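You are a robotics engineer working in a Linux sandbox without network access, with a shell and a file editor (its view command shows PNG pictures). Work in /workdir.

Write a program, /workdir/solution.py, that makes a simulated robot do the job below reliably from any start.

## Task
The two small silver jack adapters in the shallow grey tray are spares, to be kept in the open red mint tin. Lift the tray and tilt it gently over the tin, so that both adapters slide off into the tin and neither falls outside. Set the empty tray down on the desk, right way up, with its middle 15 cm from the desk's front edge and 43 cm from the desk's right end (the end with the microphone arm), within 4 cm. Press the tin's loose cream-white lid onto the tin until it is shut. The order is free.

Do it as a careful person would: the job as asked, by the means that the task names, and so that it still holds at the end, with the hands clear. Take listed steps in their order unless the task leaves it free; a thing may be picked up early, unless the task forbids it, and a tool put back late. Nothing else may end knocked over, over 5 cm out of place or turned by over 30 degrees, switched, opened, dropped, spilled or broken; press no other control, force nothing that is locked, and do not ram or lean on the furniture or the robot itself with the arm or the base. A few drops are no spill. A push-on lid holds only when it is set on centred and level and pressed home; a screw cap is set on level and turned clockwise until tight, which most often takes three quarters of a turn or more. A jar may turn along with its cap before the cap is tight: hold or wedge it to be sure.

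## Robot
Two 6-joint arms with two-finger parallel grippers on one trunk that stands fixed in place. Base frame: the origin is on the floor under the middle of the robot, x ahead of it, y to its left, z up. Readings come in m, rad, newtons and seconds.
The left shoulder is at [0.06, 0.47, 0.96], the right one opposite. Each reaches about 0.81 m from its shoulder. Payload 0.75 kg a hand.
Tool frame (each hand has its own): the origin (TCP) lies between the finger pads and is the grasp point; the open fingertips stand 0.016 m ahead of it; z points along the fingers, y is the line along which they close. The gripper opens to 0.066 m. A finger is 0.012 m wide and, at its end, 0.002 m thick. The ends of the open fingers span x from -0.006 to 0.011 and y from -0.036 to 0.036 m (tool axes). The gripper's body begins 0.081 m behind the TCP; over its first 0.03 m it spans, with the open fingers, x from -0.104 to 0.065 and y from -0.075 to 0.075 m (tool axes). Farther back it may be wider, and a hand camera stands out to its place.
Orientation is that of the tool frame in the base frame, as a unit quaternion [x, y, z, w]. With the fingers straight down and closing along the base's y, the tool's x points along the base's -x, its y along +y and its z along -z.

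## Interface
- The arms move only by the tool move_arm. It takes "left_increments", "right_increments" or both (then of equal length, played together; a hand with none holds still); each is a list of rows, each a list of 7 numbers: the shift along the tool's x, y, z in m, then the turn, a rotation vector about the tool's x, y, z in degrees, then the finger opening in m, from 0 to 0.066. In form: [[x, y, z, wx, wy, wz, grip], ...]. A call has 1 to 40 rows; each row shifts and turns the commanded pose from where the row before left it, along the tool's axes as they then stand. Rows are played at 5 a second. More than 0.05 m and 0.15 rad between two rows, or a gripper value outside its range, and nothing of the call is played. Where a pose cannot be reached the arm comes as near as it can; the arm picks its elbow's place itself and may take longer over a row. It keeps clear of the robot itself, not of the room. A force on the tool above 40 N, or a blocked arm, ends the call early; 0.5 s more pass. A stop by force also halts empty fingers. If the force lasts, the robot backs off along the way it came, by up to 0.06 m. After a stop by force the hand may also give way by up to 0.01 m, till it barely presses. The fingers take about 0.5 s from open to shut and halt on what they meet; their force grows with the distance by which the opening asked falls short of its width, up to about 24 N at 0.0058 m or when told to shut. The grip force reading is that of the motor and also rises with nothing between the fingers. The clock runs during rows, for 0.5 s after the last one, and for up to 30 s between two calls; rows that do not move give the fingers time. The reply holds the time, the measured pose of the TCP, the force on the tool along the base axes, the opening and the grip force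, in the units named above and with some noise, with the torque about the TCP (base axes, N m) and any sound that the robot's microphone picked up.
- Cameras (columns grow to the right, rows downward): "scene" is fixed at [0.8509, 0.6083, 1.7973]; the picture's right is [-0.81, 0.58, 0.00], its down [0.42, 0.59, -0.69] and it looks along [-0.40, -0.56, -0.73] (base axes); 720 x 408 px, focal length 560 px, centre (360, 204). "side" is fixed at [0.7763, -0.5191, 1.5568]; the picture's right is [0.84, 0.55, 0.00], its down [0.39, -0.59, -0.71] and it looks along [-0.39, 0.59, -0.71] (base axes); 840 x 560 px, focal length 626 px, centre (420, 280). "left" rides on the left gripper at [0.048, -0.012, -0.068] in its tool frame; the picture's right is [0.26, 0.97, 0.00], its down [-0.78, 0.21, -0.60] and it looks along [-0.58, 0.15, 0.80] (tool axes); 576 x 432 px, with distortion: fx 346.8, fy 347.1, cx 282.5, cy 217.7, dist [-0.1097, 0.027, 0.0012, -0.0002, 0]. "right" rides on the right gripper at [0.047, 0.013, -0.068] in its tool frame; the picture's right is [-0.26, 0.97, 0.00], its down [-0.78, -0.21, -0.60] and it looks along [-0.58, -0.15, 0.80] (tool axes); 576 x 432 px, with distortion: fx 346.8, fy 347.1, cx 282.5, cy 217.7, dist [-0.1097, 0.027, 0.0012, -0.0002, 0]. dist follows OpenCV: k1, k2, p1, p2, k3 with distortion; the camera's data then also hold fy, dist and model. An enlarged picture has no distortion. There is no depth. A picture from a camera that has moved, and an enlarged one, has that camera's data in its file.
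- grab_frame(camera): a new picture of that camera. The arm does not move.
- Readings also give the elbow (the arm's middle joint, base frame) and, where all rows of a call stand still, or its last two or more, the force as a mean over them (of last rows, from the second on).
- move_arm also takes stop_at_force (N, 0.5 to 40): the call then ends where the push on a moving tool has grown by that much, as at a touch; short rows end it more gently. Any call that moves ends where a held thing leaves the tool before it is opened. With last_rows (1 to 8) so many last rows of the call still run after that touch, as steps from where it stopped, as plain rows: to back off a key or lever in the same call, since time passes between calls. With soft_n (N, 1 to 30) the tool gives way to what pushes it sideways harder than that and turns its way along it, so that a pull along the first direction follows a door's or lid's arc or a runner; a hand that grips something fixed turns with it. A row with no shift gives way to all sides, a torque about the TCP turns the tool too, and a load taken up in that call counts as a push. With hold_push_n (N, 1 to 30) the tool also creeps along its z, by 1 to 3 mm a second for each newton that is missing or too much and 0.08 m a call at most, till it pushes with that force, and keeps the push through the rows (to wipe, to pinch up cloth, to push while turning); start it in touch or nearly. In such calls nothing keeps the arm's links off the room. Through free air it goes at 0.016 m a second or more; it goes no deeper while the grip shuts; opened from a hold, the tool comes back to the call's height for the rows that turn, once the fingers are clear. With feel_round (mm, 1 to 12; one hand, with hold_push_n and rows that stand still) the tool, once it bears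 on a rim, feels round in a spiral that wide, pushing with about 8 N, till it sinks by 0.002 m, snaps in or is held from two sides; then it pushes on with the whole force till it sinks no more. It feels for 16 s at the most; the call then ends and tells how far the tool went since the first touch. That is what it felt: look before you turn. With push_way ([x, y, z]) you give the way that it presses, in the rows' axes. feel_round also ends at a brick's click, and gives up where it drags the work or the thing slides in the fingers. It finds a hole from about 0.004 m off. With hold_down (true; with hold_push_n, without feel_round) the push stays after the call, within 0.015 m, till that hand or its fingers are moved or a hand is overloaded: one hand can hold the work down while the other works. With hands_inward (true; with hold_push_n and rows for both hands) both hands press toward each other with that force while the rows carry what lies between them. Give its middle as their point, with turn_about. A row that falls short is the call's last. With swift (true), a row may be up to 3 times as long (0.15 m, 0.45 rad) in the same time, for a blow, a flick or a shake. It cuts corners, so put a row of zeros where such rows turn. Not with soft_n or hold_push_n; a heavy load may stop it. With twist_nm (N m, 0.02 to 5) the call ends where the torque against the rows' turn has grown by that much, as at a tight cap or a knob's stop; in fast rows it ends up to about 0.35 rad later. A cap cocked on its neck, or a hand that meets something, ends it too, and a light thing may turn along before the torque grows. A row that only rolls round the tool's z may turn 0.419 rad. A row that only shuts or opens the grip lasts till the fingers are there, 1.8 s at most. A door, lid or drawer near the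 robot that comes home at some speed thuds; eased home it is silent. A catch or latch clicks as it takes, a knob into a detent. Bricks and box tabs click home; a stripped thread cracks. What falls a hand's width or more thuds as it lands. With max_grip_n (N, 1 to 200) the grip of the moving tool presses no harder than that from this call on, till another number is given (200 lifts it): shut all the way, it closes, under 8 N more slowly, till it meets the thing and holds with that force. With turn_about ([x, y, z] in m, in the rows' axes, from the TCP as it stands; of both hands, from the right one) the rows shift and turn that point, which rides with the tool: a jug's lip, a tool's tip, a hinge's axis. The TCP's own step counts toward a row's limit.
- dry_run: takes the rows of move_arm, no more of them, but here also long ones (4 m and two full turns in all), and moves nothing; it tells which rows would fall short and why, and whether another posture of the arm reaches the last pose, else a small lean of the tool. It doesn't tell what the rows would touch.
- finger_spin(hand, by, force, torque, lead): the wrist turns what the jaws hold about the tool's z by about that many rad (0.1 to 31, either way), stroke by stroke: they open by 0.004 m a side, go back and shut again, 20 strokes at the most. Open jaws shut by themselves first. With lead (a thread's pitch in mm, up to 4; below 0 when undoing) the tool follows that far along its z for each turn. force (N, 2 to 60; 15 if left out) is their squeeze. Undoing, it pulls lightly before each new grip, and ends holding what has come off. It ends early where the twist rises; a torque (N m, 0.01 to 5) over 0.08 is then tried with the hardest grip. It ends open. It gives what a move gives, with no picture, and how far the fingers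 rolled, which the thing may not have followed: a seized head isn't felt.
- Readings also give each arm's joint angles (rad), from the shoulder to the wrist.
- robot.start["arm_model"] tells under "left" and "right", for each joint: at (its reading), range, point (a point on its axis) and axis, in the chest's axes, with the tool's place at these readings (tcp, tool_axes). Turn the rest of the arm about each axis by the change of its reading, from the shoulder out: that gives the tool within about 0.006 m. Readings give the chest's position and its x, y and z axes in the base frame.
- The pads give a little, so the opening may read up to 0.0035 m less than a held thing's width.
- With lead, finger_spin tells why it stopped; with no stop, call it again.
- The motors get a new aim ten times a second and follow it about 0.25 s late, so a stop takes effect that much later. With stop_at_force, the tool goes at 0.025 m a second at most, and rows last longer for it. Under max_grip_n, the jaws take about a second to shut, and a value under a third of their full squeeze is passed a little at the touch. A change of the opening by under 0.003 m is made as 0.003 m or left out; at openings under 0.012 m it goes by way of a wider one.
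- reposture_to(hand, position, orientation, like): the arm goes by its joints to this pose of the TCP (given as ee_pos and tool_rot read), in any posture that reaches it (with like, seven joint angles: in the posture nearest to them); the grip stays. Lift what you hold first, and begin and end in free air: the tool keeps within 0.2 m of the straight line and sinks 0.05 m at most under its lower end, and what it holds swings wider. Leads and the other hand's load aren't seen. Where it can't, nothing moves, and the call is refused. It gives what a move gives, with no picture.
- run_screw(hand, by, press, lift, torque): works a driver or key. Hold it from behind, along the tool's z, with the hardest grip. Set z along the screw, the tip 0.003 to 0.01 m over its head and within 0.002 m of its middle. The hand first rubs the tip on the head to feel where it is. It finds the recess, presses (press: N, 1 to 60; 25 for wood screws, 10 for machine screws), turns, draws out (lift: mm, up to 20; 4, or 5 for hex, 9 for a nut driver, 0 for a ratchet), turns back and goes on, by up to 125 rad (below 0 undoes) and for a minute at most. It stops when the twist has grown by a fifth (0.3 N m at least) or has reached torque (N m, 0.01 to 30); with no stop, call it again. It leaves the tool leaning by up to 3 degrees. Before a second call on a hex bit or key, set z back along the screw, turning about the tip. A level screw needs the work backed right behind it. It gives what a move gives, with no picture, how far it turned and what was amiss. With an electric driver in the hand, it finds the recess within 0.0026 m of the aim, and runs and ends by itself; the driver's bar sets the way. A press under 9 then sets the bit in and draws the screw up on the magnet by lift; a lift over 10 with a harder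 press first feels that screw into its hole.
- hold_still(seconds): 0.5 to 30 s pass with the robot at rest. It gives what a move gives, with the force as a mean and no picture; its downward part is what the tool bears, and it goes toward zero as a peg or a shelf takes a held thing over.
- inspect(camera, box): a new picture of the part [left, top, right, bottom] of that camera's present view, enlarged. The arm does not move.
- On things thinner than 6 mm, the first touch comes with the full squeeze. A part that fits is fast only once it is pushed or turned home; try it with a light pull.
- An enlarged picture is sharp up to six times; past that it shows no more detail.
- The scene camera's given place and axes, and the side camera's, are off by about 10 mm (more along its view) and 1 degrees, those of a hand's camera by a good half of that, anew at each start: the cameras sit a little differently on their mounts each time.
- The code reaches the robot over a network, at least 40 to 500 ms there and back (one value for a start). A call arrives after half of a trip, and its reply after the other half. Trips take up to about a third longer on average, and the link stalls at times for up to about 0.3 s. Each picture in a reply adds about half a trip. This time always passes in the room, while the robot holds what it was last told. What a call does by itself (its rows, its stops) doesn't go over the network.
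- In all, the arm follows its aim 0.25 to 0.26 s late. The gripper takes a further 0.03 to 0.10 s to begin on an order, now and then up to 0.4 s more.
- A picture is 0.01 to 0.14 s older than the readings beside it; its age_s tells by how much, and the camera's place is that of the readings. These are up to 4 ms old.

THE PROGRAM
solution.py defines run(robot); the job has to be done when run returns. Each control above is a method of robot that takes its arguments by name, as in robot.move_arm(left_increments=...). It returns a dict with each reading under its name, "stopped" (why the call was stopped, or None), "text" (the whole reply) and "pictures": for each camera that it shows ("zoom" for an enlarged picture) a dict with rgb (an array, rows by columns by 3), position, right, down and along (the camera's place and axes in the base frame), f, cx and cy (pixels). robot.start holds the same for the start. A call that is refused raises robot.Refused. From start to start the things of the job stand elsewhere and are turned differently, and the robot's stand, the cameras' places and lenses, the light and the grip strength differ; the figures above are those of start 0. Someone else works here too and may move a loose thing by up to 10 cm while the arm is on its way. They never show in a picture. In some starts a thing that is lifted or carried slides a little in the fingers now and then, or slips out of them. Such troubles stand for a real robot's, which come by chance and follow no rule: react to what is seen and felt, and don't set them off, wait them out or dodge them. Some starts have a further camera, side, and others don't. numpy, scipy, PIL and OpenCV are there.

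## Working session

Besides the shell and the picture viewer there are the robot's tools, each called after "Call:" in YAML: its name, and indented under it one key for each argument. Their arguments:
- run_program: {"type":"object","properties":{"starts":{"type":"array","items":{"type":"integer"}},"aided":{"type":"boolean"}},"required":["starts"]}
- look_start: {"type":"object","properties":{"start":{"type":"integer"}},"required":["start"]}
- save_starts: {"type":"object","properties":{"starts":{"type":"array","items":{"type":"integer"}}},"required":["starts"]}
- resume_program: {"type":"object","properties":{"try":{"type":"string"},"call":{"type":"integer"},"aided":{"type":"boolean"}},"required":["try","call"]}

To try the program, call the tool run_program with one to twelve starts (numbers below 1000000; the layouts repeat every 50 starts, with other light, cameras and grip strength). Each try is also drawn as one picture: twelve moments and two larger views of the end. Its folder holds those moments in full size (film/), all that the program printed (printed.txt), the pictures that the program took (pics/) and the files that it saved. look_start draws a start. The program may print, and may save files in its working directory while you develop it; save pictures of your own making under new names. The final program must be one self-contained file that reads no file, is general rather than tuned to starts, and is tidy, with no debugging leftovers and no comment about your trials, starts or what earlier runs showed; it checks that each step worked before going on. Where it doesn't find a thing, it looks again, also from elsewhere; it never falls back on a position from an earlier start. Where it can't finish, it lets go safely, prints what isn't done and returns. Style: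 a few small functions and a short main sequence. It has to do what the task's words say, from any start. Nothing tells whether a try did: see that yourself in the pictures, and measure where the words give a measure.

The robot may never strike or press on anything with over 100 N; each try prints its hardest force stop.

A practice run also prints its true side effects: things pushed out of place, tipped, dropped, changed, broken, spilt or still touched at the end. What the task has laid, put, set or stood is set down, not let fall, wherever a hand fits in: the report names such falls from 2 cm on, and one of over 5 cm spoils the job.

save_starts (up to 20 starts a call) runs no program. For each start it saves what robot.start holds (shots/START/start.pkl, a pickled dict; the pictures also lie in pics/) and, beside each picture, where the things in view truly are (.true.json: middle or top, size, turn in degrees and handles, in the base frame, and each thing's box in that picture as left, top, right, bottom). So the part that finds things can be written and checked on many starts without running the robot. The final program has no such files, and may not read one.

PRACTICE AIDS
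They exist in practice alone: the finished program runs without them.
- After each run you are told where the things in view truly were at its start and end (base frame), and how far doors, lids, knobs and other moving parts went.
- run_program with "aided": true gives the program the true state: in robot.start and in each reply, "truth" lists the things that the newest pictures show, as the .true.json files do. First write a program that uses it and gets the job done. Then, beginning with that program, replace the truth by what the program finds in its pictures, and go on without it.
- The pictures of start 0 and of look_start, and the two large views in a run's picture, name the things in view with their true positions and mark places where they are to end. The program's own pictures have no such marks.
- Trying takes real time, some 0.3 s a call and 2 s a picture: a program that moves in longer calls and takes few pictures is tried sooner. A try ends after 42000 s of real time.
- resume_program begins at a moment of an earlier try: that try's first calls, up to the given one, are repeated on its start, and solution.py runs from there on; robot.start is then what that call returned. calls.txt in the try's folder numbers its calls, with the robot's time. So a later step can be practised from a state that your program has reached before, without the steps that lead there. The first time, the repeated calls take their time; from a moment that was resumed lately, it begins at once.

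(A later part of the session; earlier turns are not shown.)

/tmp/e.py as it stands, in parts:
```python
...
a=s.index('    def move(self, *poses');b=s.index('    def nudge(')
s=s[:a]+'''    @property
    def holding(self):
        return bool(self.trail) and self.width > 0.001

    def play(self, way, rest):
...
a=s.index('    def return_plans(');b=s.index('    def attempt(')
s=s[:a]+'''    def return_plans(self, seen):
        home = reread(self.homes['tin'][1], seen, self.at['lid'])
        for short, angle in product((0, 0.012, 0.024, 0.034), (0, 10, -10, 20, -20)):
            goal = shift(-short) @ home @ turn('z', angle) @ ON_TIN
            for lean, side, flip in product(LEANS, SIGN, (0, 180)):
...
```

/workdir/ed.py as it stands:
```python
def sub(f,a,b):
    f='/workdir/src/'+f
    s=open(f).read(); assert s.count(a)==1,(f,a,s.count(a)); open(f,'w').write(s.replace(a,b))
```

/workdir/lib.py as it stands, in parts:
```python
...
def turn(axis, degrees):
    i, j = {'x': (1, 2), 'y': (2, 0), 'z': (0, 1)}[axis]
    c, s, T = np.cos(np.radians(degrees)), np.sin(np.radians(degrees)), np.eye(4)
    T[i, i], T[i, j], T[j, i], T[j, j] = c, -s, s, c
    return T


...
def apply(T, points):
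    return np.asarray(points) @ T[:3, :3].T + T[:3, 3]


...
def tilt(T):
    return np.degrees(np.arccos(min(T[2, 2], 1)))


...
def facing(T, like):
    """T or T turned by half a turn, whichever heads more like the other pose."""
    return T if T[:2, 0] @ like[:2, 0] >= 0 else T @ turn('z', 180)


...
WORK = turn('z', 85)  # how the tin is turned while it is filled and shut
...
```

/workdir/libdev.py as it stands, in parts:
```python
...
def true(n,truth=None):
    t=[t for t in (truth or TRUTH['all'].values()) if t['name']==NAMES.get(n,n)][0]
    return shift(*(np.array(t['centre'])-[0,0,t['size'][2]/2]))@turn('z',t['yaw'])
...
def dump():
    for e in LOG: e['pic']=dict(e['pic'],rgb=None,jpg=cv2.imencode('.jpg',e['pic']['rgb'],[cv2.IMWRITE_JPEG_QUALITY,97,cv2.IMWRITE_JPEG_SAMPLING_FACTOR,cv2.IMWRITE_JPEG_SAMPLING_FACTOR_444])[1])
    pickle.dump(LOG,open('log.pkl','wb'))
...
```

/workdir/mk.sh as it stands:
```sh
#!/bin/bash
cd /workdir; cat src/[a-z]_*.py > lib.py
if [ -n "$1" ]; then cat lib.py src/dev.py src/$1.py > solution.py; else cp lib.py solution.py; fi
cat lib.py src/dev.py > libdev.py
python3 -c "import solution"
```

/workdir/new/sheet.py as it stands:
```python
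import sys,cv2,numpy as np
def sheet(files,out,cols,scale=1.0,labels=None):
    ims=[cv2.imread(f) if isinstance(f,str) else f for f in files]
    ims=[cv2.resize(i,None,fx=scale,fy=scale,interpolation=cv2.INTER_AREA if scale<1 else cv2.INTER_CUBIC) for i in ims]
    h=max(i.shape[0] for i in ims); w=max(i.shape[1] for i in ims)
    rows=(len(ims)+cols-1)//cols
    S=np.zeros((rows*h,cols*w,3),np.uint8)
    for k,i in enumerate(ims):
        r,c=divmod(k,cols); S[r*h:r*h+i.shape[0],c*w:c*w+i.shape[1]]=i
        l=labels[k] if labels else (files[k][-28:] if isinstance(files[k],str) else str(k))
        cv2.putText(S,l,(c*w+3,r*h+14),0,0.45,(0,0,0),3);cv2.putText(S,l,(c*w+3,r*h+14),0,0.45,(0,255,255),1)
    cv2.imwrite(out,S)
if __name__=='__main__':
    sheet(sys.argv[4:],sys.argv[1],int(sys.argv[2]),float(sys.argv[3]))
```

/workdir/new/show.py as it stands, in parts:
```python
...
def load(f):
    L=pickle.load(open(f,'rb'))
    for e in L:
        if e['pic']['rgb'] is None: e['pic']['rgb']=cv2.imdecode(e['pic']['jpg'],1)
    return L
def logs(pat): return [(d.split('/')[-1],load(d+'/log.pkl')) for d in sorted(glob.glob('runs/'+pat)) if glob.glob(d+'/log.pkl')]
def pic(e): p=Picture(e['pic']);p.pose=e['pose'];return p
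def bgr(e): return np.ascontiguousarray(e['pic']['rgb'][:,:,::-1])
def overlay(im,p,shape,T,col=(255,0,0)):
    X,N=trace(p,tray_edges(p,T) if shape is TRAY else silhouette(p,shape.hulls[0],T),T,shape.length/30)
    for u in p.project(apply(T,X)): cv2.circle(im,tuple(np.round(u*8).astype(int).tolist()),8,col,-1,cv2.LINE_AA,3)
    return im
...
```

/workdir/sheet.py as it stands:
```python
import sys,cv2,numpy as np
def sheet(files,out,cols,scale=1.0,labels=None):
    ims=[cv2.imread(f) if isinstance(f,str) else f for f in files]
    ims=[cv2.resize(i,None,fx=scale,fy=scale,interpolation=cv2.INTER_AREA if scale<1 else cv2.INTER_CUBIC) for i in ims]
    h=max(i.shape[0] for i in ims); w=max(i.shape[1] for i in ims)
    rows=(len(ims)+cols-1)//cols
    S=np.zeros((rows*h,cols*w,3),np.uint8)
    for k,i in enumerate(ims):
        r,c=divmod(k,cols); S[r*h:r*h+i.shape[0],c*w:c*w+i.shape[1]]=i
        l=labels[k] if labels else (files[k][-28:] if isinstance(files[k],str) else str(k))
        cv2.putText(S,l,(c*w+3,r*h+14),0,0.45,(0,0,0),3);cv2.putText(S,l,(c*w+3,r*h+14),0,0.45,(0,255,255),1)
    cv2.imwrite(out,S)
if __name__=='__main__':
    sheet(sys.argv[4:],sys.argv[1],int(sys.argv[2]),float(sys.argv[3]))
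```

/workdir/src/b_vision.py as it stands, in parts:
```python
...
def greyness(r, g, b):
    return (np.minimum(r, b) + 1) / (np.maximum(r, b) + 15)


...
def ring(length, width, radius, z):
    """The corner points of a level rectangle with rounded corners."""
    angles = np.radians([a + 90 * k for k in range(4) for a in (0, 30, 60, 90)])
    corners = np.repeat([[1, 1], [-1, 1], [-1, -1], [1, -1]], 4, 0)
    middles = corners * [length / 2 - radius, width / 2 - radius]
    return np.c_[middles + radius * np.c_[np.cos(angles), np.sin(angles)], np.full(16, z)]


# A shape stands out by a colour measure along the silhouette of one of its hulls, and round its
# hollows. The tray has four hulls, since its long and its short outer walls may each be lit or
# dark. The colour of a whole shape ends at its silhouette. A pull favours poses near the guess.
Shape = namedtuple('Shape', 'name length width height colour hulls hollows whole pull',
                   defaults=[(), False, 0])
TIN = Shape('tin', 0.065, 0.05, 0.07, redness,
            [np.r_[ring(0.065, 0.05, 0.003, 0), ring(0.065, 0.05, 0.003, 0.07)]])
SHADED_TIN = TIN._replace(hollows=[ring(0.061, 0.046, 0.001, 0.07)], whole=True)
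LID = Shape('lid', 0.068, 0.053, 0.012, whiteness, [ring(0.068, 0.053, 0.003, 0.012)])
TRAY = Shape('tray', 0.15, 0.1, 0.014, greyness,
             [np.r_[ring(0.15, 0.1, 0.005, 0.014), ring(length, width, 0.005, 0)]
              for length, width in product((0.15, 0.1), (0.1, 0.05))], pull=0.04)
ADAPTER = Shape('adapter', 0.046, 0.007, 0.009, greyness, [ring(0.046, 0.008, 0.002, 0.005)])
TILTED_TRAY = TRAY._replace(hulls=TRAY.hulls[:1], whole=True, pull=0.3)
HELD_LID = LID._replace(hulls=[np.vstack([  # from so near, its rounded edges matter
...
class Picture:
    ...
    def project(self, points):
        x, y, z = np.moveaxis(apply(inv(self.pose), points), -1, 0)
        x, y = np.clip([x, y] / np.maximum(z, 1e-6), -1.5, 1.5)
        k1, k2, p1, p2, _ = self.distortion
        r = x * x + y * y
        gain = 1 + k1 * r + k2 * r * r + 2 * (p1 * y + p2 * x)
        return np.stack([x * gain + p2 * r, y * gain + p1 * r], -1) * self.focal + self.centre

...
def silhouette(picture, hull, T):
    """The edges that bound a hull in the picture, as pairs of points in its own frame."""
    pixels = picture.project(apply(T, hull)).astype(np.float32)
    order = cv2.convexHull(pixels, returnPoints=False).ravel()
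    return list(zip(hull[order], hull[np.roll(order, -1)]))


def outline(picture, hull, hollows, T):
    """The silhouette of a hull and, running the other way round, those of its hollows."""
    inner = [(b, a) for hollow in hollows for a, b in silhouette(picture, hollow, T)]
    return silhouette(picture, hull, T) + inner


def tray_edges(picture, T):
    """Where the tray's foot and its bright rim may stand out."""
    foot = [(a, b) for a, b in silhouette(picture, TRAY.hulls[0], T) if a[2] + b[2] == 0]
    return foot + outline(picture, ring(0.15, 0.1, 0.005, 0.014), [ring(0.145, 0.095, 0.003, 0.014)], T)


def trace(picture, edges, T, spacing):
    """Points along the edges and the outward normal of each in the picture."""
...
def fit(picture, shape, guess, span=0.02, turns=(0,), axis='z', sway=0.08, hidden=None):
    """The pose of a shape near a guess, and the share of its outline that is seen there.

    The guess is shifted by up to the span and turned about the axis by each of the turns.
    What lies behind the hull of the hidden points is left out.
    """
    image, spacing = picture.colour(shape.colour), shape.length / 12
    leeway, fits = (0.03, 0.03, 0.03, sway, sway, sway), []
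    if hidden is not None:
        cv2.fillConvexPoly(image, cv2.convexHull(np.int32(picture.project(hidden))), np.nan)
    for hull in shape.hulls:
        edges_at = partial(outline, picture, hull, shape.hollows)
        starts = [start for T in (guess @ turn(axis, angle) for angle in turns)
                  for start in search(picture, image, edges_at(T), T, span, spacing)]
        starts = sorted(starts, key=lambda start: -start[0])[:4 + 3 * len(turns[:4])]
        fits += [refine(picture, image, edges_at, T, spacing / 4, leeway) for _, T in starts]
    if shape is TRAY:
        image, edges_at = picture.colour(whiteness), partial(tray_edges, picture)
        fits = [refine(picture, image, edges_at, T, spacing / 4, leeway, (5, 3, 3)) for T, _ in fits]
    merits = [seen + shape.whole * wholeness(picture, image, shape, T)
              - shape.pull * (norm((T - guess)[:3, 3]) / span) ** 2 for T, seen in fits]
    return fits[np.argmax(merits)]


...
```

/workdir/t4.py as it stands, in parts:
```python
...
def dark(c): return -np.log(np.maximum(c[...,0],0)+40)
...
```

View /workdir/v/a.png

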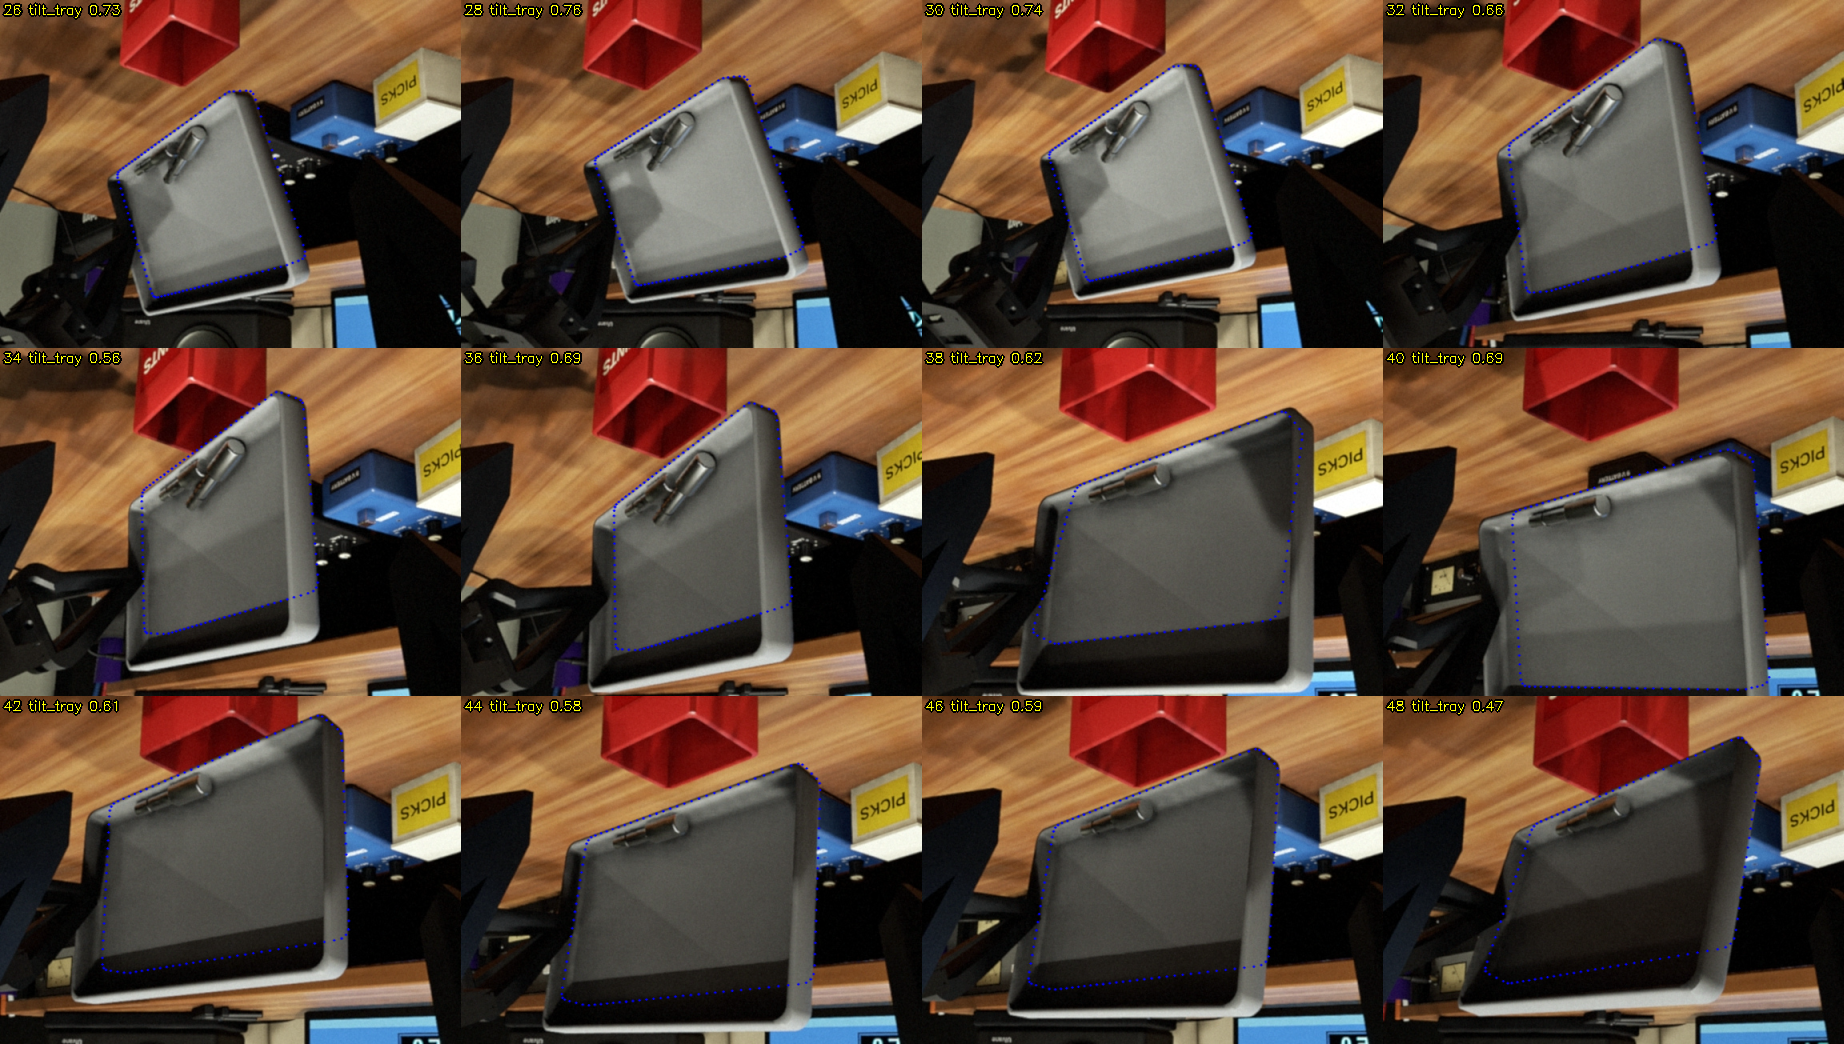

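```bash
cd /workdir; cat > t79.py <<'E'
from show import *
B=[]
for f in sorted(glob.glob('runs/0[34]*/log.pkl')):
    n=f.split('/')[1]
    if int(n[:3])<35: continue
    L=load(f);out=[]
    for i,e in enumerate(L):
        if e.get('shape')=='tilted' and e['last'] and L[i-1].get('shape')=='tin':
            g=lambda k:[x for x in e['last'] if x['name']==k]
            if not(g('mint tin') and g('badge blank tray')): continue
            tr_=g('badge blank tray')[0]
            if tr_['tilt']<50: continue
            tin=facing(L[i-1]['T'],WORK);c=apply(inv(facing(true('tin',e['last']),WORK)),tr_['centre'])
            # the tin's seen tilt is noisy: keep it, the tray is near
            truec=apply(tin,c)
            B.append(dict(n=n,i=i,pic=e['pic'],pose=e['pose'],guess=e['guess'],T=e['T'],span=e['span'],c=truec,tilt=tr_['tilt'],tin=tin))
            out.append('%.0f'%(1000*norm(apply(e['T'],(0,0,.007))-truec)))
    print(n,' '.join(out))
for b in B: b['pic']={k:v for k,v in b['pic'].items() if k!='jpg'}
pickle.dump(B,open('v/tilt.pkl','wb'));print(len(B))
E
python3 t79.py
```

```text
035_start20 
035_start25 
037_start0 
037_start18 
037_start20 
037_start25 
037_start38 
037_start39 
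039_start1 3 2 3 8 8 7 2 1 1
039_start15 4 4 3 3 3 2 2 2 3 3
039_start28 4 3 4 3 7 4 3 2 4 3
039_start3 3 3 3 6 1 3 2 2 2 2
039_start31 4 3 3 3 4 6 3 3 3 4
039_start8 
040_start8 
041_start8 
043_start8 4 2 2 2 3 4 4 5 2 3 4 2 2 2 3
044_start10 4 4 5 4 3 2 2 2 3 2
044_start11 3 3 3 3 10 23 40 36 44 33 34 31 32
044_start14 4 5 4 3 6 2 3 2 2 4
044_start16 5 4 5 5 3 4 4 3 3 2 5
044_start17 2 3 3 2 3 2 2 2 3
044_start19 3 5 4 4 10 2 3 5 2 2 2 3
044_start21 
044_start4 4 3 5 5 4 3 6 1 1 3 2 3
045_start14 4 5 5 4 5 3 2 2 2 3
045_start17 2 3 4 3 5 2 3 2 2 4
045_start21 4 5 5 4 4 3 3 2 3 2 3
045_start22 26 5 4 5 4 4 3 2 2 3 2
045_start23 4 5 6 7 3 4 3 2 2 2 3 3 4
045_start24 4 4 4 3 3 3 3 3 3
045_start26 28 27 28 38 50 55 54 39 39 35 41 42 38 33 28 35 41
045_start4 4 3 5 7 7 4 3 4 4 4 6
233
```

```bash
cd /workdir; cat > t80.py <<'E'
from show import *
B=pickle.load(open('v/tilt.pkl','rb'));ims=[];lab=[]
for n,k in [('044_start11',3),('044_start11',4),('044_start11',5),('044_start11',7),('045_start22',0),('039_start1',3),('039_start1',7),('044_start19',4),('044_start19',9),('045_start23',3),('045_start4',4),('045_start4',8),('039_start15',5),('044_start14',8),('045_start17',4),('044_start16',9)]:
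    e=[b for b in B if b['n']==n][k];im=bgr(e);overlay(im,pic(e),TILTED_TRAY,e['T']);ims.append(im);lab.append(f"{n} {k} {e['tilt']}")
sheet(ims,'v/a.png',4,0.8,lab)
E
python3 t80.py
```

```text
(no output)
```

View /workdir/v/a.png

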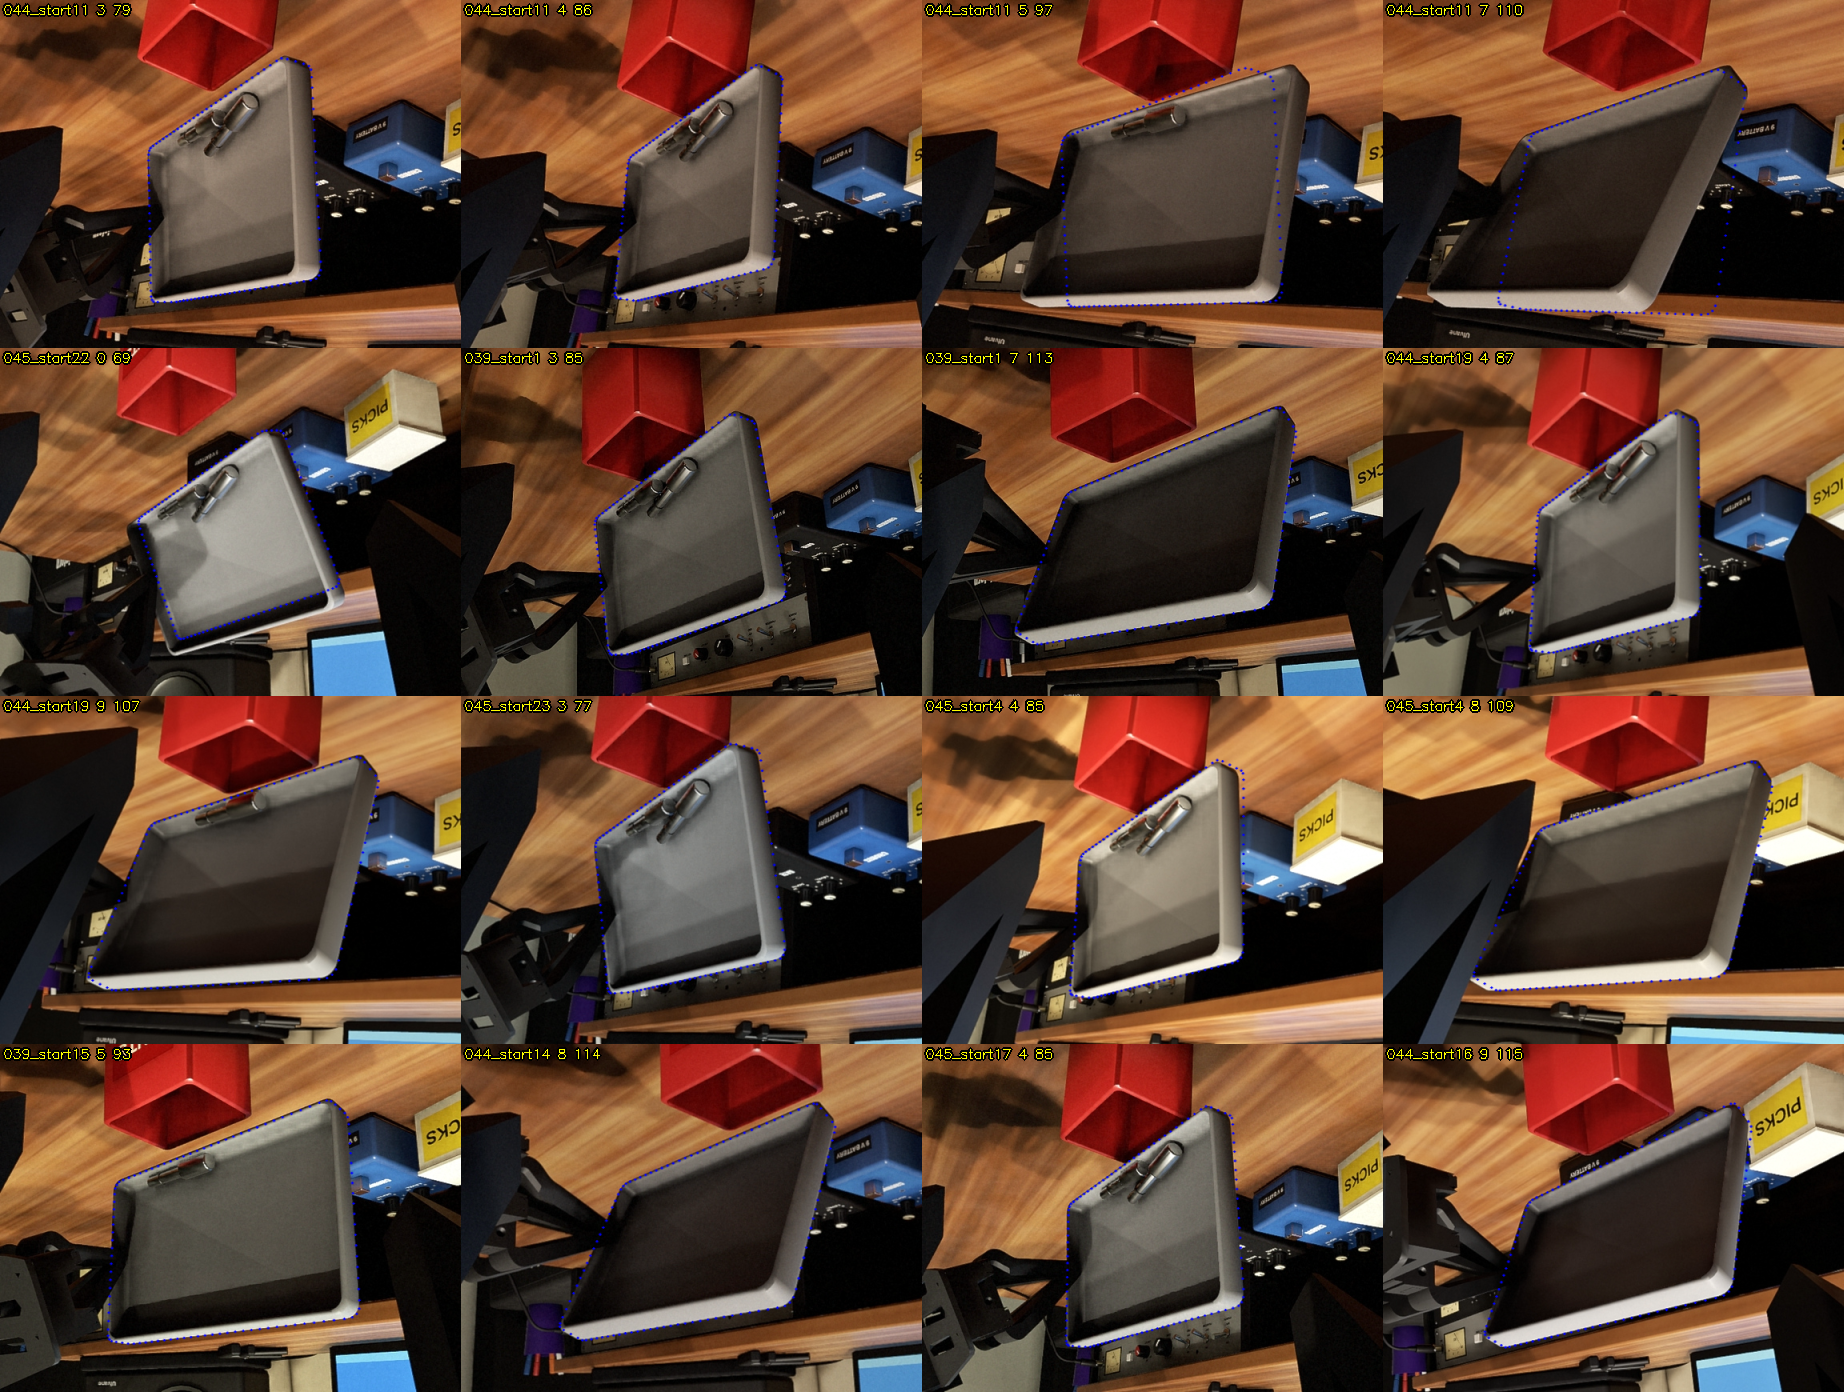

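```bash
cd /workdir; cat > t81.py <<'E'
from show import *
from multiprocessing import Pool
import time
B=pickle.load(open('v/tilt.pkl','rb'))
def cases(step):
    rng=np.random.default_rng(1);C=[]
    for k,b in enumerate(B):
        hard=b['n'] in('045_start26','044_start11') or (b['n']=='045_start22' and b['span']>.02)
        G=b['guess'].copy();rel=inv(b['tin'])@G;t=np.degrees(np.arctan2(-rel[2,1],rel[2,2]))
        G=G@turn('x',t-b['tilt']+np.clip(rng.normal(2,6),-10,16));G[:3,3]=b['c']-G[:3,2]*.007+rng.normal(0,.4*b['span'],3)
        if hard or k%step==0: C.append((k,G))
    return C
def mix(w): return lambda r,g,b: greyness(r,g,b)+w*np.log(np.minimum(r,b)+10)
RIM=[ring(0.145,0.095,0.003,0.014)]
V={'old':TILTED_TRAY,'hollow':TILTED_TRAY._replace(hollows=RIM),'mix.15':TILTED_TRAY._replace(hollows=RIM,colour=mix(.15)),'mix.3':TILTED_TRAY._replace(hollows=RIM,colour=mix(.3)),
 'mix.15 nowhole':TILTED_TRAY._replace(hollows=RIM,colour=mix(.15),whole=False,pull=.1)}
def job(a):
    v,k,G=a;b=B[k];T,s=fit(pic(b),V[v],G,b['span'],(-10,0,10,20),'x')
    return 1000*norm(apply(T,(0,0,.007))-b['c']),s
def bench(names,step=5):
    C=cases(step)
    for v in names:
        t=time.time();R=np.array(Pool(2).map(job,[(v,k,G) for k,G in C]))
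        print(v,len(R),'median %.1f'%np.median(R[:,0]),'>9:',(R[:,0]>9).sum(),'>15:',(R[:,0]>15).sum(),'seen min/med %.2f %.2f'%(R[R[:,0]<9,1].min(),np.median(R[:,1])),'t %.0f'%(time.time()-t),[f"{B[k]['n'][9:]}#{B[k]['i']}:{r[0]:.0f}/{r[1]:.2f}" for (k,G),r in zip(C,R) if r[0]>9][:10],flush=True)
if __name__=='__main__': bench(V)
E
time OMP_NUM_THREADS=1 python3 t81.py
```

```text
old 73 median 3.5 >9: 6 >15: 4 seen min/med 0.49 0.80 t 9 ['11#34:12/0.80', '11#42:10/0.82', '11#46:15/0.67', '22#51:17/0.52', '22#57:36/0.71', '26#26:28/0.73']
hollow 73 median 3.7 >9: 11 >15: 0 seen min/med 0.26 0.56 t 12 ['11#34:10/0.38', '11#38:11/0.51', '11#42:10/0.49', '11#44:13/0.60', '11#46:14/0.58', '11#48:12/0.54', '11#50:12/0.57', '17#44:12/0.59', '21#62:13/0.55', '22#51:9/0.41']
mix.15 73 median 4.4 >9: 13 >15: 1 seen min/med 0.36 0.57 t 12 ['8#38:10/0.58', '11#34:10/0.40', '11#38:12/0.52', '11#42:10/0.51', '11#46:15/0.66', '11#50:10/0.60', '17#44:14/0.60', '21#62:14/0.54', '22#51:9/0.45', '23#54:12/0.57']
mix.3 73 median 4.5 >9: 15 >15: 2 seen min/med 0.40 0.60 t 13 ['3#41:9/0.59', '8#38:10/0.61', '11#28:12/0.61', '11#34:9/0.40', '11#38:12/0.55', '11#42:10/0.54', '11#46:16/0.68', '11#48:12/0.64', '11#50:11/0.62', '17#44:15/0.60']
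mix.15 nowhole 73 median 4.6 >9: 15 >15: 1 seen min/med 0.39 0.58 t 13 ['1#36:11/0.56', '11#38:11/0.62', '11#42:10/0.51', '11#44:12/0.58', '11#46:16/0.67', '11#48:12/0.61', '11#50:10/0.60', '14#116:12/0.57', '17#44:10/0.58', '21#62:11/0.49']
real	0m58.902s
user	1m46.238s
sys	0m0.972s
```

```bash
cd /workdir; cat > t82.py <<'E'
from t81 import *
def view(v,lim=9,step=5):
    ims=[];lab=[]
    for k,G in cases(step):
        b=B[k];p=pic(b);S=V[v];T,s=fit(p,S,G,b['span'],(-10,0,10,20),'x');d=1000*(apply(T,(0,0,.007))-b['c'])
        if norm(d)>lim:
            im=bgr(b);X,N=trace(p,outline(p,S.hulls[0],S.hollows,T),T,.004)
            for u in p.project(apply(T,X)): cv2.circle(im,tuple(np.round(u*8).astype(int).tolist()),8,(0,255,0),-1,cv2.LINE_AA,3)
            ims.append(im);lab.append(f"{b['n']} {b['i']} {d.round()} {s:.2f}")
    sheet(ims[:12],'v/a.png',4,0.85,lab[:12])
if __name__=='__main__': view('hollow')
E
python3 t82.py
```

```text
(no output)
```

View /workdir/v/a.png

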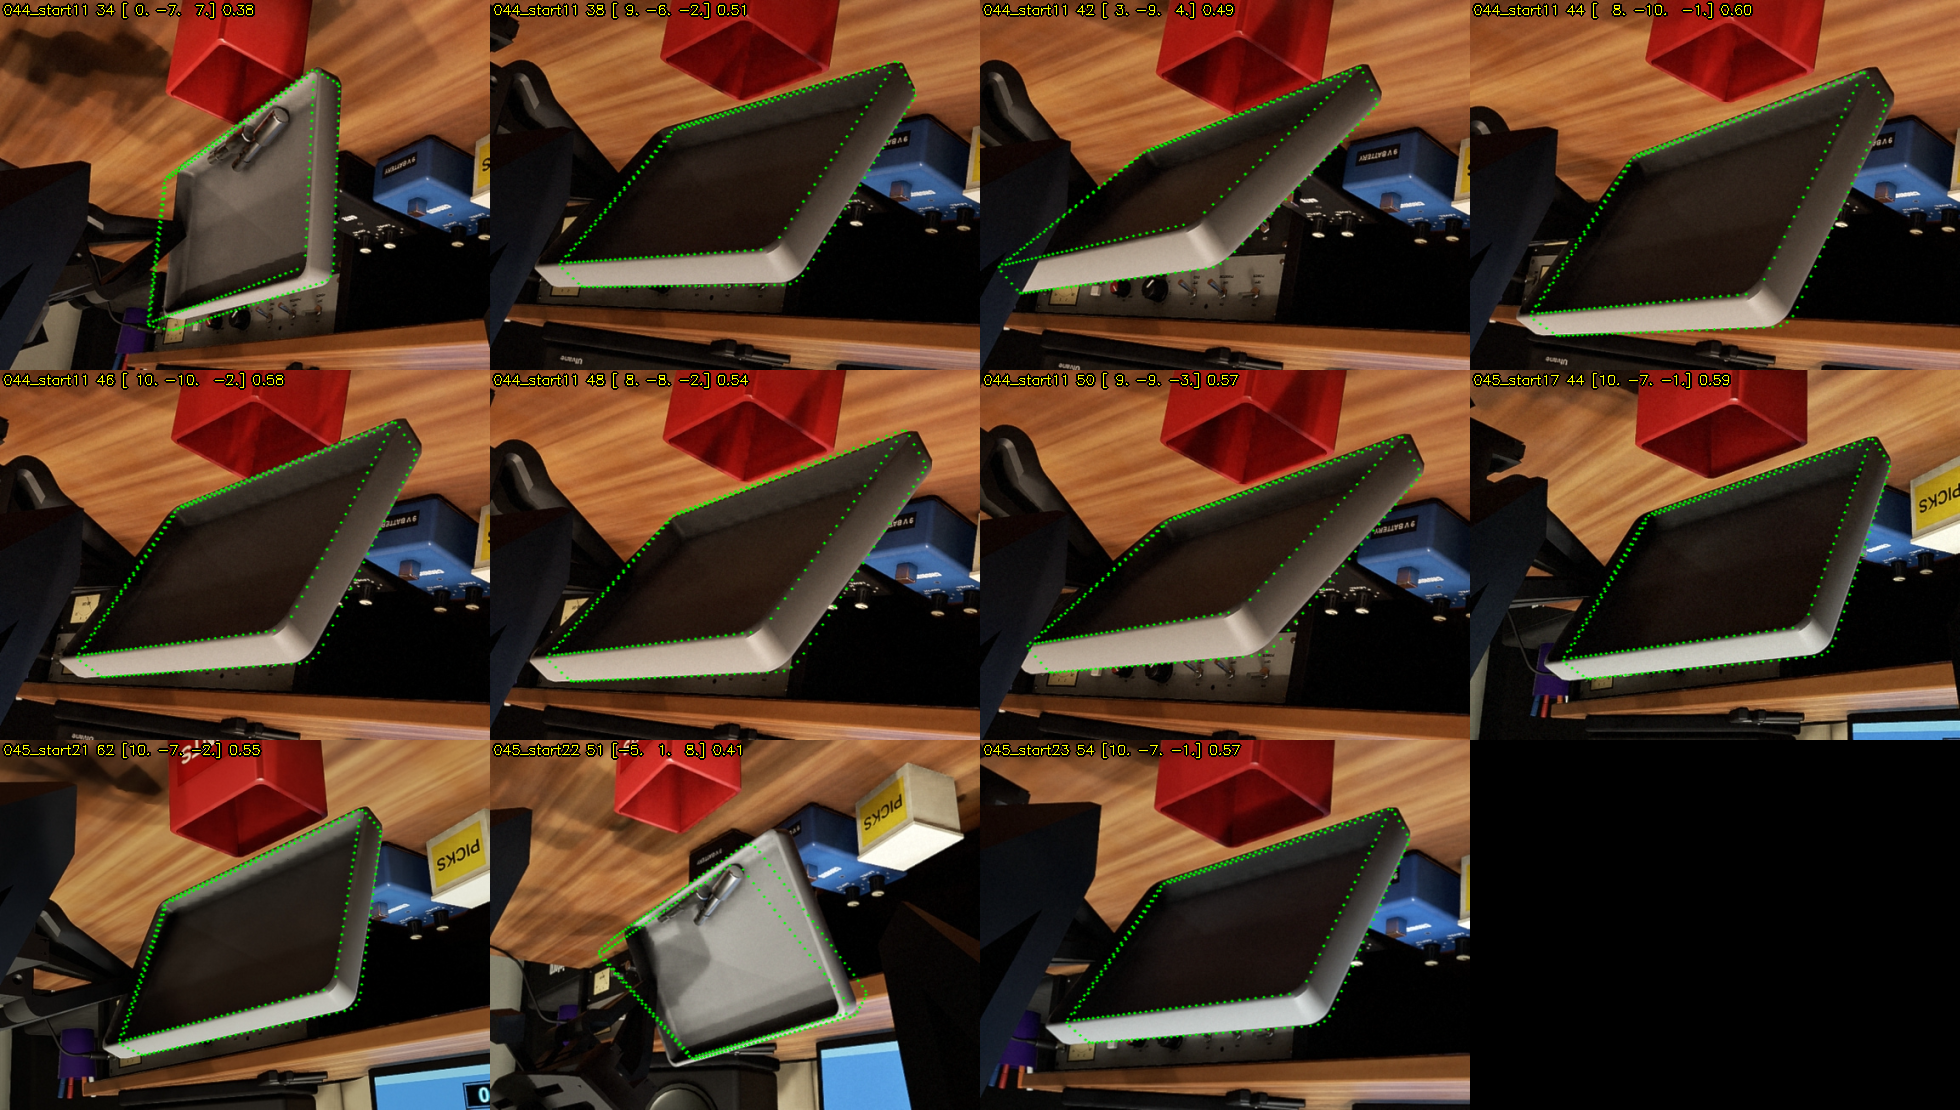

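```bash
cd /workdir; cat > e1.py <<'E'
from ed import sub
sub('b_vision.py','''# A shape stands out by a colour measure along the silhouette of one of its hulls, and round its
# hollows. The tray has four hulls, since its long and its short outer walls may each be lit or
# dark. The colour of a whole shape ends at its silhouette. A pull favours poses near the guess.
Shape = namedtuple('Shape', 'name length width height colour hulls hollows whole pull',
                   defaults=[(), False, 0])''','''def loop(points):
    """The edges from each of the points to the next."""
    return list(zip(points, np.roll(points, -1, 0)))


# A shape stands out by a colour measure along the silhouette of one of its hulls, and along the
# inner edges of its rim. The tray has four hulls, since its long and its short outer walls may
# each be lit or dark. The colour of a whole shape ends at its silhouette. A pull favours poses
# near the guess.
Shape = namedtuple('Shape', 'name length width height colour hulls rim whole pull',
                   defaults=[[], False, 0])
TRAY_RIM = loop(ring(0.145, 0.095, 0.003, 0.014))''')
sub('b_vision.py',"hollows=[ring(0.061, 0.046, 0.001, 0.07)]","rim=loop(ring(0.061, 0.046, 0.001, 0.07))")
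sub('b_vision.py',"hulls=TRAY.hulls[:1], whole","hulls=TRAY.hulls[:1], rim=TRAY_RIM[11:], whole")
sub('b_vision.py','''    order = cv2.convexHull(pixels, returnPoints=False).ravel()
    return list(zip(hull[order], hull[np.roll(order, -1)]))


def outline(picture, hull, hollows, T):
    """The silhouette of a hull and, running the other way round, those of its hollows."""
    inner = [(b, a) for hollow in hollows for a, b in silhouette(picture, hollow, T)]
    return silhouette(picture, hull, T) + inner
''','''    return loop(hull[cv2.convexHull(pixels, returnPoints=False).ravel()])


def outline(picture, hull, rim, T):
    return silhouette(picture, hull, T) + rim
''')
sub('b_vision.py',"ring(0.15, 0.1, 0.005, 0.014), [ring(0.145, 0.095, 0.003, 0.014)], T)","ring(0.15, 0.1, 0.005, 0.014), TRAY_RIM, T)")
sub('b_vision.py',"hull, shape.hollows)","hull, shape.rim)")
E
python3 e1.py; ./mk.sh log; python3 - <<'E'
import re
s=open('t81.py').read()
a=s.index('RIM=[ring');b=s.index('def job')
s=s[:a]+'''def hull(inset,r): return [np.r_[ring(.15,.1,r,.014),ring(.15,.1,r,inset),ring(.15-2*inset,.1-2*inset,r-inset,0)]]
V={'old':TILTED_TRAY._replace(rim=[]),'rim':TILTED_TRAY,'rim3':TILTED_TRAY._replace(rim=TRAY_RIM[11:]*2),'top':TILTED_TRAY._replace(rim=TRAY_RIM[11:15]),'mix.15':TILTED_TRAY._replace(colour=mix(.15)),'mix.3':TILTED_TRAY._replace(colour=mix(.3)),
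 'mix.15 nowhole':TILTED_TRAY._replace(colour=mix(.15),whole=False,pull=.1),'pull.1':TILTED_TRAY._replace(pull=.1),'in2':TILTED_TRAY._replace(hulls=hull(.002,.005)),'in2 r7':TILTED_TRAY._replace(hulls=hull(.002,.007)),'in3 r7':TILTED_TRAY._replace(hulls=hull(.003,.007))}
'''+s[b:]
s=s.replace('bench(V)','bench(V,2)')
open('t81.py','w').write(s)
E
sed -i 's/S.hollows/S.rim/' t82.py; time OMP_NUM_THREADS=1 python3 t81.py | cut -c1-260; python3 - <<'E'
from show import *
e=[e for e in logs('045_start14')[0][1] if e['tag']=='set_lid' and e['shape']=='tin'][0]
print(fit(pic(e),SHADED_TIN,e['guess'],e['span'],hidden=e['hidden'])[1],e['seen'])
e=[e for e in logs('045_start14')[0][1] if e['tag']=='examine' and e['shape']=='tray'][0]
print(fit(pic(e),TRAY,e['guess'],e['span'],e['turns'])[1],e['seen'])
E
```

```text
old 134 median 3.4 >9: 8 >15: 4 seen min/med 0.49 0.81 t 16 ['10#37:13/0.62', '11#34:12/0.80', '11#42:10/0.82', '11#46:15/0.67', '22#51:17/0.52', '22#57:36/0.71', '24#46:13/0.64', '26#26:28/0.73']
rim 134 median 3.8 >9: 16 >15: 1 seen min/med 0.45 0.72 t 19 ['1#34:10/0.68', '1#42:12/0.71', '28#44:10/0.77', '10#45:10/0.72', '11#34:16/0.67', '11#38:11/0.66', '11#42:11/0.64', '11#46:15/0.66', '11#48:13/0.67', '11#50:12/0.71']
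rim3 134 median 3.7 >9: 18 >15: 2 seen min/med 0.25 0.69 t 22 ['1#34:10/0.67', '1#42:11/0.75', '28#44:10/0.77', '3#35:9/0.68', '3#43:9/0.70', '31#44:17/0.48', '8#92:14/0.67', '11#34:15/0.64', '11#38:11/0.67', '11#46:14/0.66']
top 134 median 3.7 >9: 18 >15: 3 seen min/med 0.39 0.79 t 19 ['1#34:9/0.77', '1#42:14/0.75', '28#44:10/0.81', '3#43:9/0.73', '3#47:17/0.54', '10#45:10/0.73', '11#34:16/0.74', '11#38:10/0.74', '11#42:10/0.69', '11#44:16/0.51']
mix.15 134 median 3.9 >9: 23 >15: 4 seen min/med 0.24 0.70 t 20 ['1#34:10/0.70', '1#42:13/0.72', '28#44:11/0.79', '3#43:10/0.68', '3#47:21/0.46', '31#44:13/0.48', '8#38:9/0.69', '8#88:10/0.68', '10#45:10/0.72', '11#34:13/0.68']
mix.3 134 median 4.1 >9: 26 >15: 5 seen min/med 0.26 0.70 t 21 ['1#34:9/0.71', '1#42:13/0.73', '28#44:11/0.79', '3#35:10/0.68', '3#43:11/0.67', '3#47:21/0.48', '31#44:22/0.37', '8#38:9/0.71', '8#92:16/0.67', '10#45:11/0.72']
mix.15 nowhole 134 median 4.5 >9: 27 >15: 5 seen min/med 0.33 0.72 t 21 ['1#34:10/0.70', '1#42:13/0.72', '15#44:12/0.74', '28#44:11/0.79', '3#43:10/0.68', '8#88:10/0.68', '10#37:19/0.69', '10#45:10/0.72', '11#34:13/0.68', '11#38:13/0.68']
pull.1 134 median 4.1 >9: 21 >15: 1 seen min/med 0.36 0.72 t 20 ['1#34:10/0.68', '1#42:12/0.71', '15#44:14/0.71', '28#44:10/0.77', '10#45:10/0.72', '11#34:16/0.67', '11#38:11/0.66', '11#42:11/0.64', '11#44:11/0.57', '11#46:15/0.66']
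in2 134 median 4.5 >9: 4 >15: 1 seen min/med 0.39 0.76 t 19 ['11#34:10/0.78', '11#36:15/0.55', '26#34:9/0.68', '26#56:17/0.60']
in2 r7 134 median 4.6 >9: 6 >15: 1 seen min/med 0.37 0.77 t 19 ['31#44:12/0.63', '11#36:13/0.56', '14#32:9/0.71', '26#32:10/0.74', '26#34:9/0.66', '26#56:17/0.61']
in3 r7 134 median 5.8 >9: 10 >15: 1 seen min/med 0.38 0.73 t 20 ['31#44:17/0.55', '10#37:10/0.45', '11#36:13/0.56', '11#44:9/0.75', '14#118:10/0.72', '16#57:9/0.72', '4#63:9/0.73', '4#79:14/0.56', '14#44:12/0.67', '23#36:9/0.69']
0.28042325955052766 0.27658113810651597
0.7598324341695241 0.7594294204641332
real	3m34.431s
user	6m57.138s
sys	0m3.853s
```

```bash
cd /workdir; python3 - <<'E'
s=open('t81.py').read()
a=s.index('def hull');b=s.index('def job')
s=s[:a]+'''def hull(inset,top=0,r=.005): return [np.r_[ring(.15-2*top,.1-2*top,r-top,.014),ring(.15,.1,r,.014-top),ring(.15,.1,r,inset),ring(.15-2*inset,.1-2*inset,r-inset,0)]]
def rim(w,z=.014): return loop(ring(.15-2*w,.1-2*w,.003,z))[11:]
V={'old':TILTED_TRAY._replace(rim=[])}
for i in (.001,.0015,.002):
    for w in (.001,.0018,.0025,.003): V[f'in{i} w{w}']=TILTED_TRAY._replace(hulls=hull(i),rim=rim(w))
'''+s[b:]
s=s.replace("return 1000*norm(apply(T,(0,0,.007))-b['c']),s","d=1000*(apply(T,(0,0,.007))-b['c']);return norm(d),s,*d")
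s=s.replace("'median %.1f'%np.median(R[:,0]),","'median %.1f'%np.median(R[:,0]),np.median(R[:,2:],0).round(1),")
open('t81.py','w').write(s)
E
time OMP_NUM_THREADS=1 python3 t81.py | cut -c1-200
```

```text
old 134 median 3.4 [0.1 0.1 2.6] >9: 8 >15: 4 seen min/med 0.49 0.81 t 16 ['10#37:13/0.62', '11#34:12/0.80', '11#42:10/0.82', '11#46:15/0.67', '22#51:17/0.52', '22#57:36/0.71', '24#46:13/0.64', '26#26
in0.001 w0.001 134 median 4.5 [-1.   1.5  3.2] >9: 13 >15: 5 seen min/med 0.38 0.63 t 18 ['28#40:16/0.48', '31#36:12/0.67', '8#76:9/0.43', '11#26:25/0.56', '11#28:10/0.57', '11#36:11/0.51', '14#110:10
in0.001 w0.0018 134 median 3.8 [-0.5  1.4  2.9] >9: 5 >15: 2 seen min/med 0.38 0.72 t 18 ['11#36:14/0.55', '11#42:10/0.73', '22#57:38/0.48', '26#26:27/0.52', '26#56:14/0.58']
in0.001 w0.0025 134 median 3.8 [0.3 0.6 2.7] >9: 3 >15: 0 seen min/med 0.38 0.75 t 18 ['8#92:11/0.69', '11#34:11/0.76', '11#42:10/0.70']
in0.001 w0.003 134 median 4.1 [ 0.9 -0.1  2.6] >9: 9 >15: 0 seen min/med 0.46 0.73 t 19 ['11#34:11/0.68', '11#42:10/0.66', '11#46:11/0.68', '11#48:10/0.68', '17#38:13/0.63', '17#44:9/0.79', '22#67:11/
in0.0015 w0.001 134 median 5.0 [-1.   2.1  3.2] >9: 23 >15: 5 seen min/med 0.38 0.60 t 18 ['15#40:9/0.74', '28#40:15/0.47', '31#36:14/0.66', '31#44:10/0.68', '11#28:11/0.57', '11#34:11/0.63', '11#36:1
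in0.0015 w0.0018 134 median 4.6 [-1.   2.1  3.2] >9: 8 >15: 3 seen min/med 0.37 0.70 t 18 ['10#37:9/0.45', '11#34:9/0.48', '11#36:13/0.53', '11#48:10/0.52', '22#57:38/0.48', '23#36:9/0.62', '26#26:27/
in0.0015 w0.0025 134 median 3.6 [-0.1  1.3  2.8] >9: 5 >15: 1 seen min/med 0.38 0.76 t 19 ['11#34:11/0.76', '11#36:17/0.56', '11#42:10/0.73', '26#34:9/0.70', '26#56:12/0.56']
in0.0015 w0.003 134 median 3.9 [0.6 0.4 2.8] >9: 5 >15: 0 seen min/med 0.38 0.74 t 19 ['8#88:10/0.65', '11#34:11/0.72', '11#42:9/0.69', '17#38:9/0.65', '26#56:9/0.55']
in0.002 w0.001 134 median 4.9 [-1.   2.4  3.4] >9: 25 >15: 4 seen min/med 0.41 0.58 t 19 ['28#40:15/0.47', '3#43:13/0.67', '3#47:11/0.66', '31#44:11/0.62', '11#28:11/0.57', '11#34:11/0.58', '11#36:12/
in0.002 w0.0018 134 median 5.2 [-1.3  2.7  3.3] >9: 10 >15: 2 seen min/med 0.37 0.68 t 19 ['28#40:10/0.52', '31#36:10/0.70', '10#37:11/0.44', '11#34:9/0.45', '11#36:14/0.51', '4#79:10/0.56', '22#57:38
in0.002 w0.0025 134 median 4.5 [-0.7  2.2  3.3] >9: 4 >15: 1 seen min/med 0.39 0.76 t 19 ['11#34:10/0.78', '11#36:15/0.55', '26#34:9/0.68', '26#56:17/0.60']
in0.002 w0.003 134 median 3.7 [0.1 1.2 3. ] >9: 5 >15: 0 seen min/med 0.38 0.76 t 19 ['31#44:11/0.60', '8#92:10/0.67', '11#34:10/0.76', '11#42:9/0.73', '26#56:13/0.56']
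real	3m59.141s
user	7m45.206s
sys	0m4.408s
```

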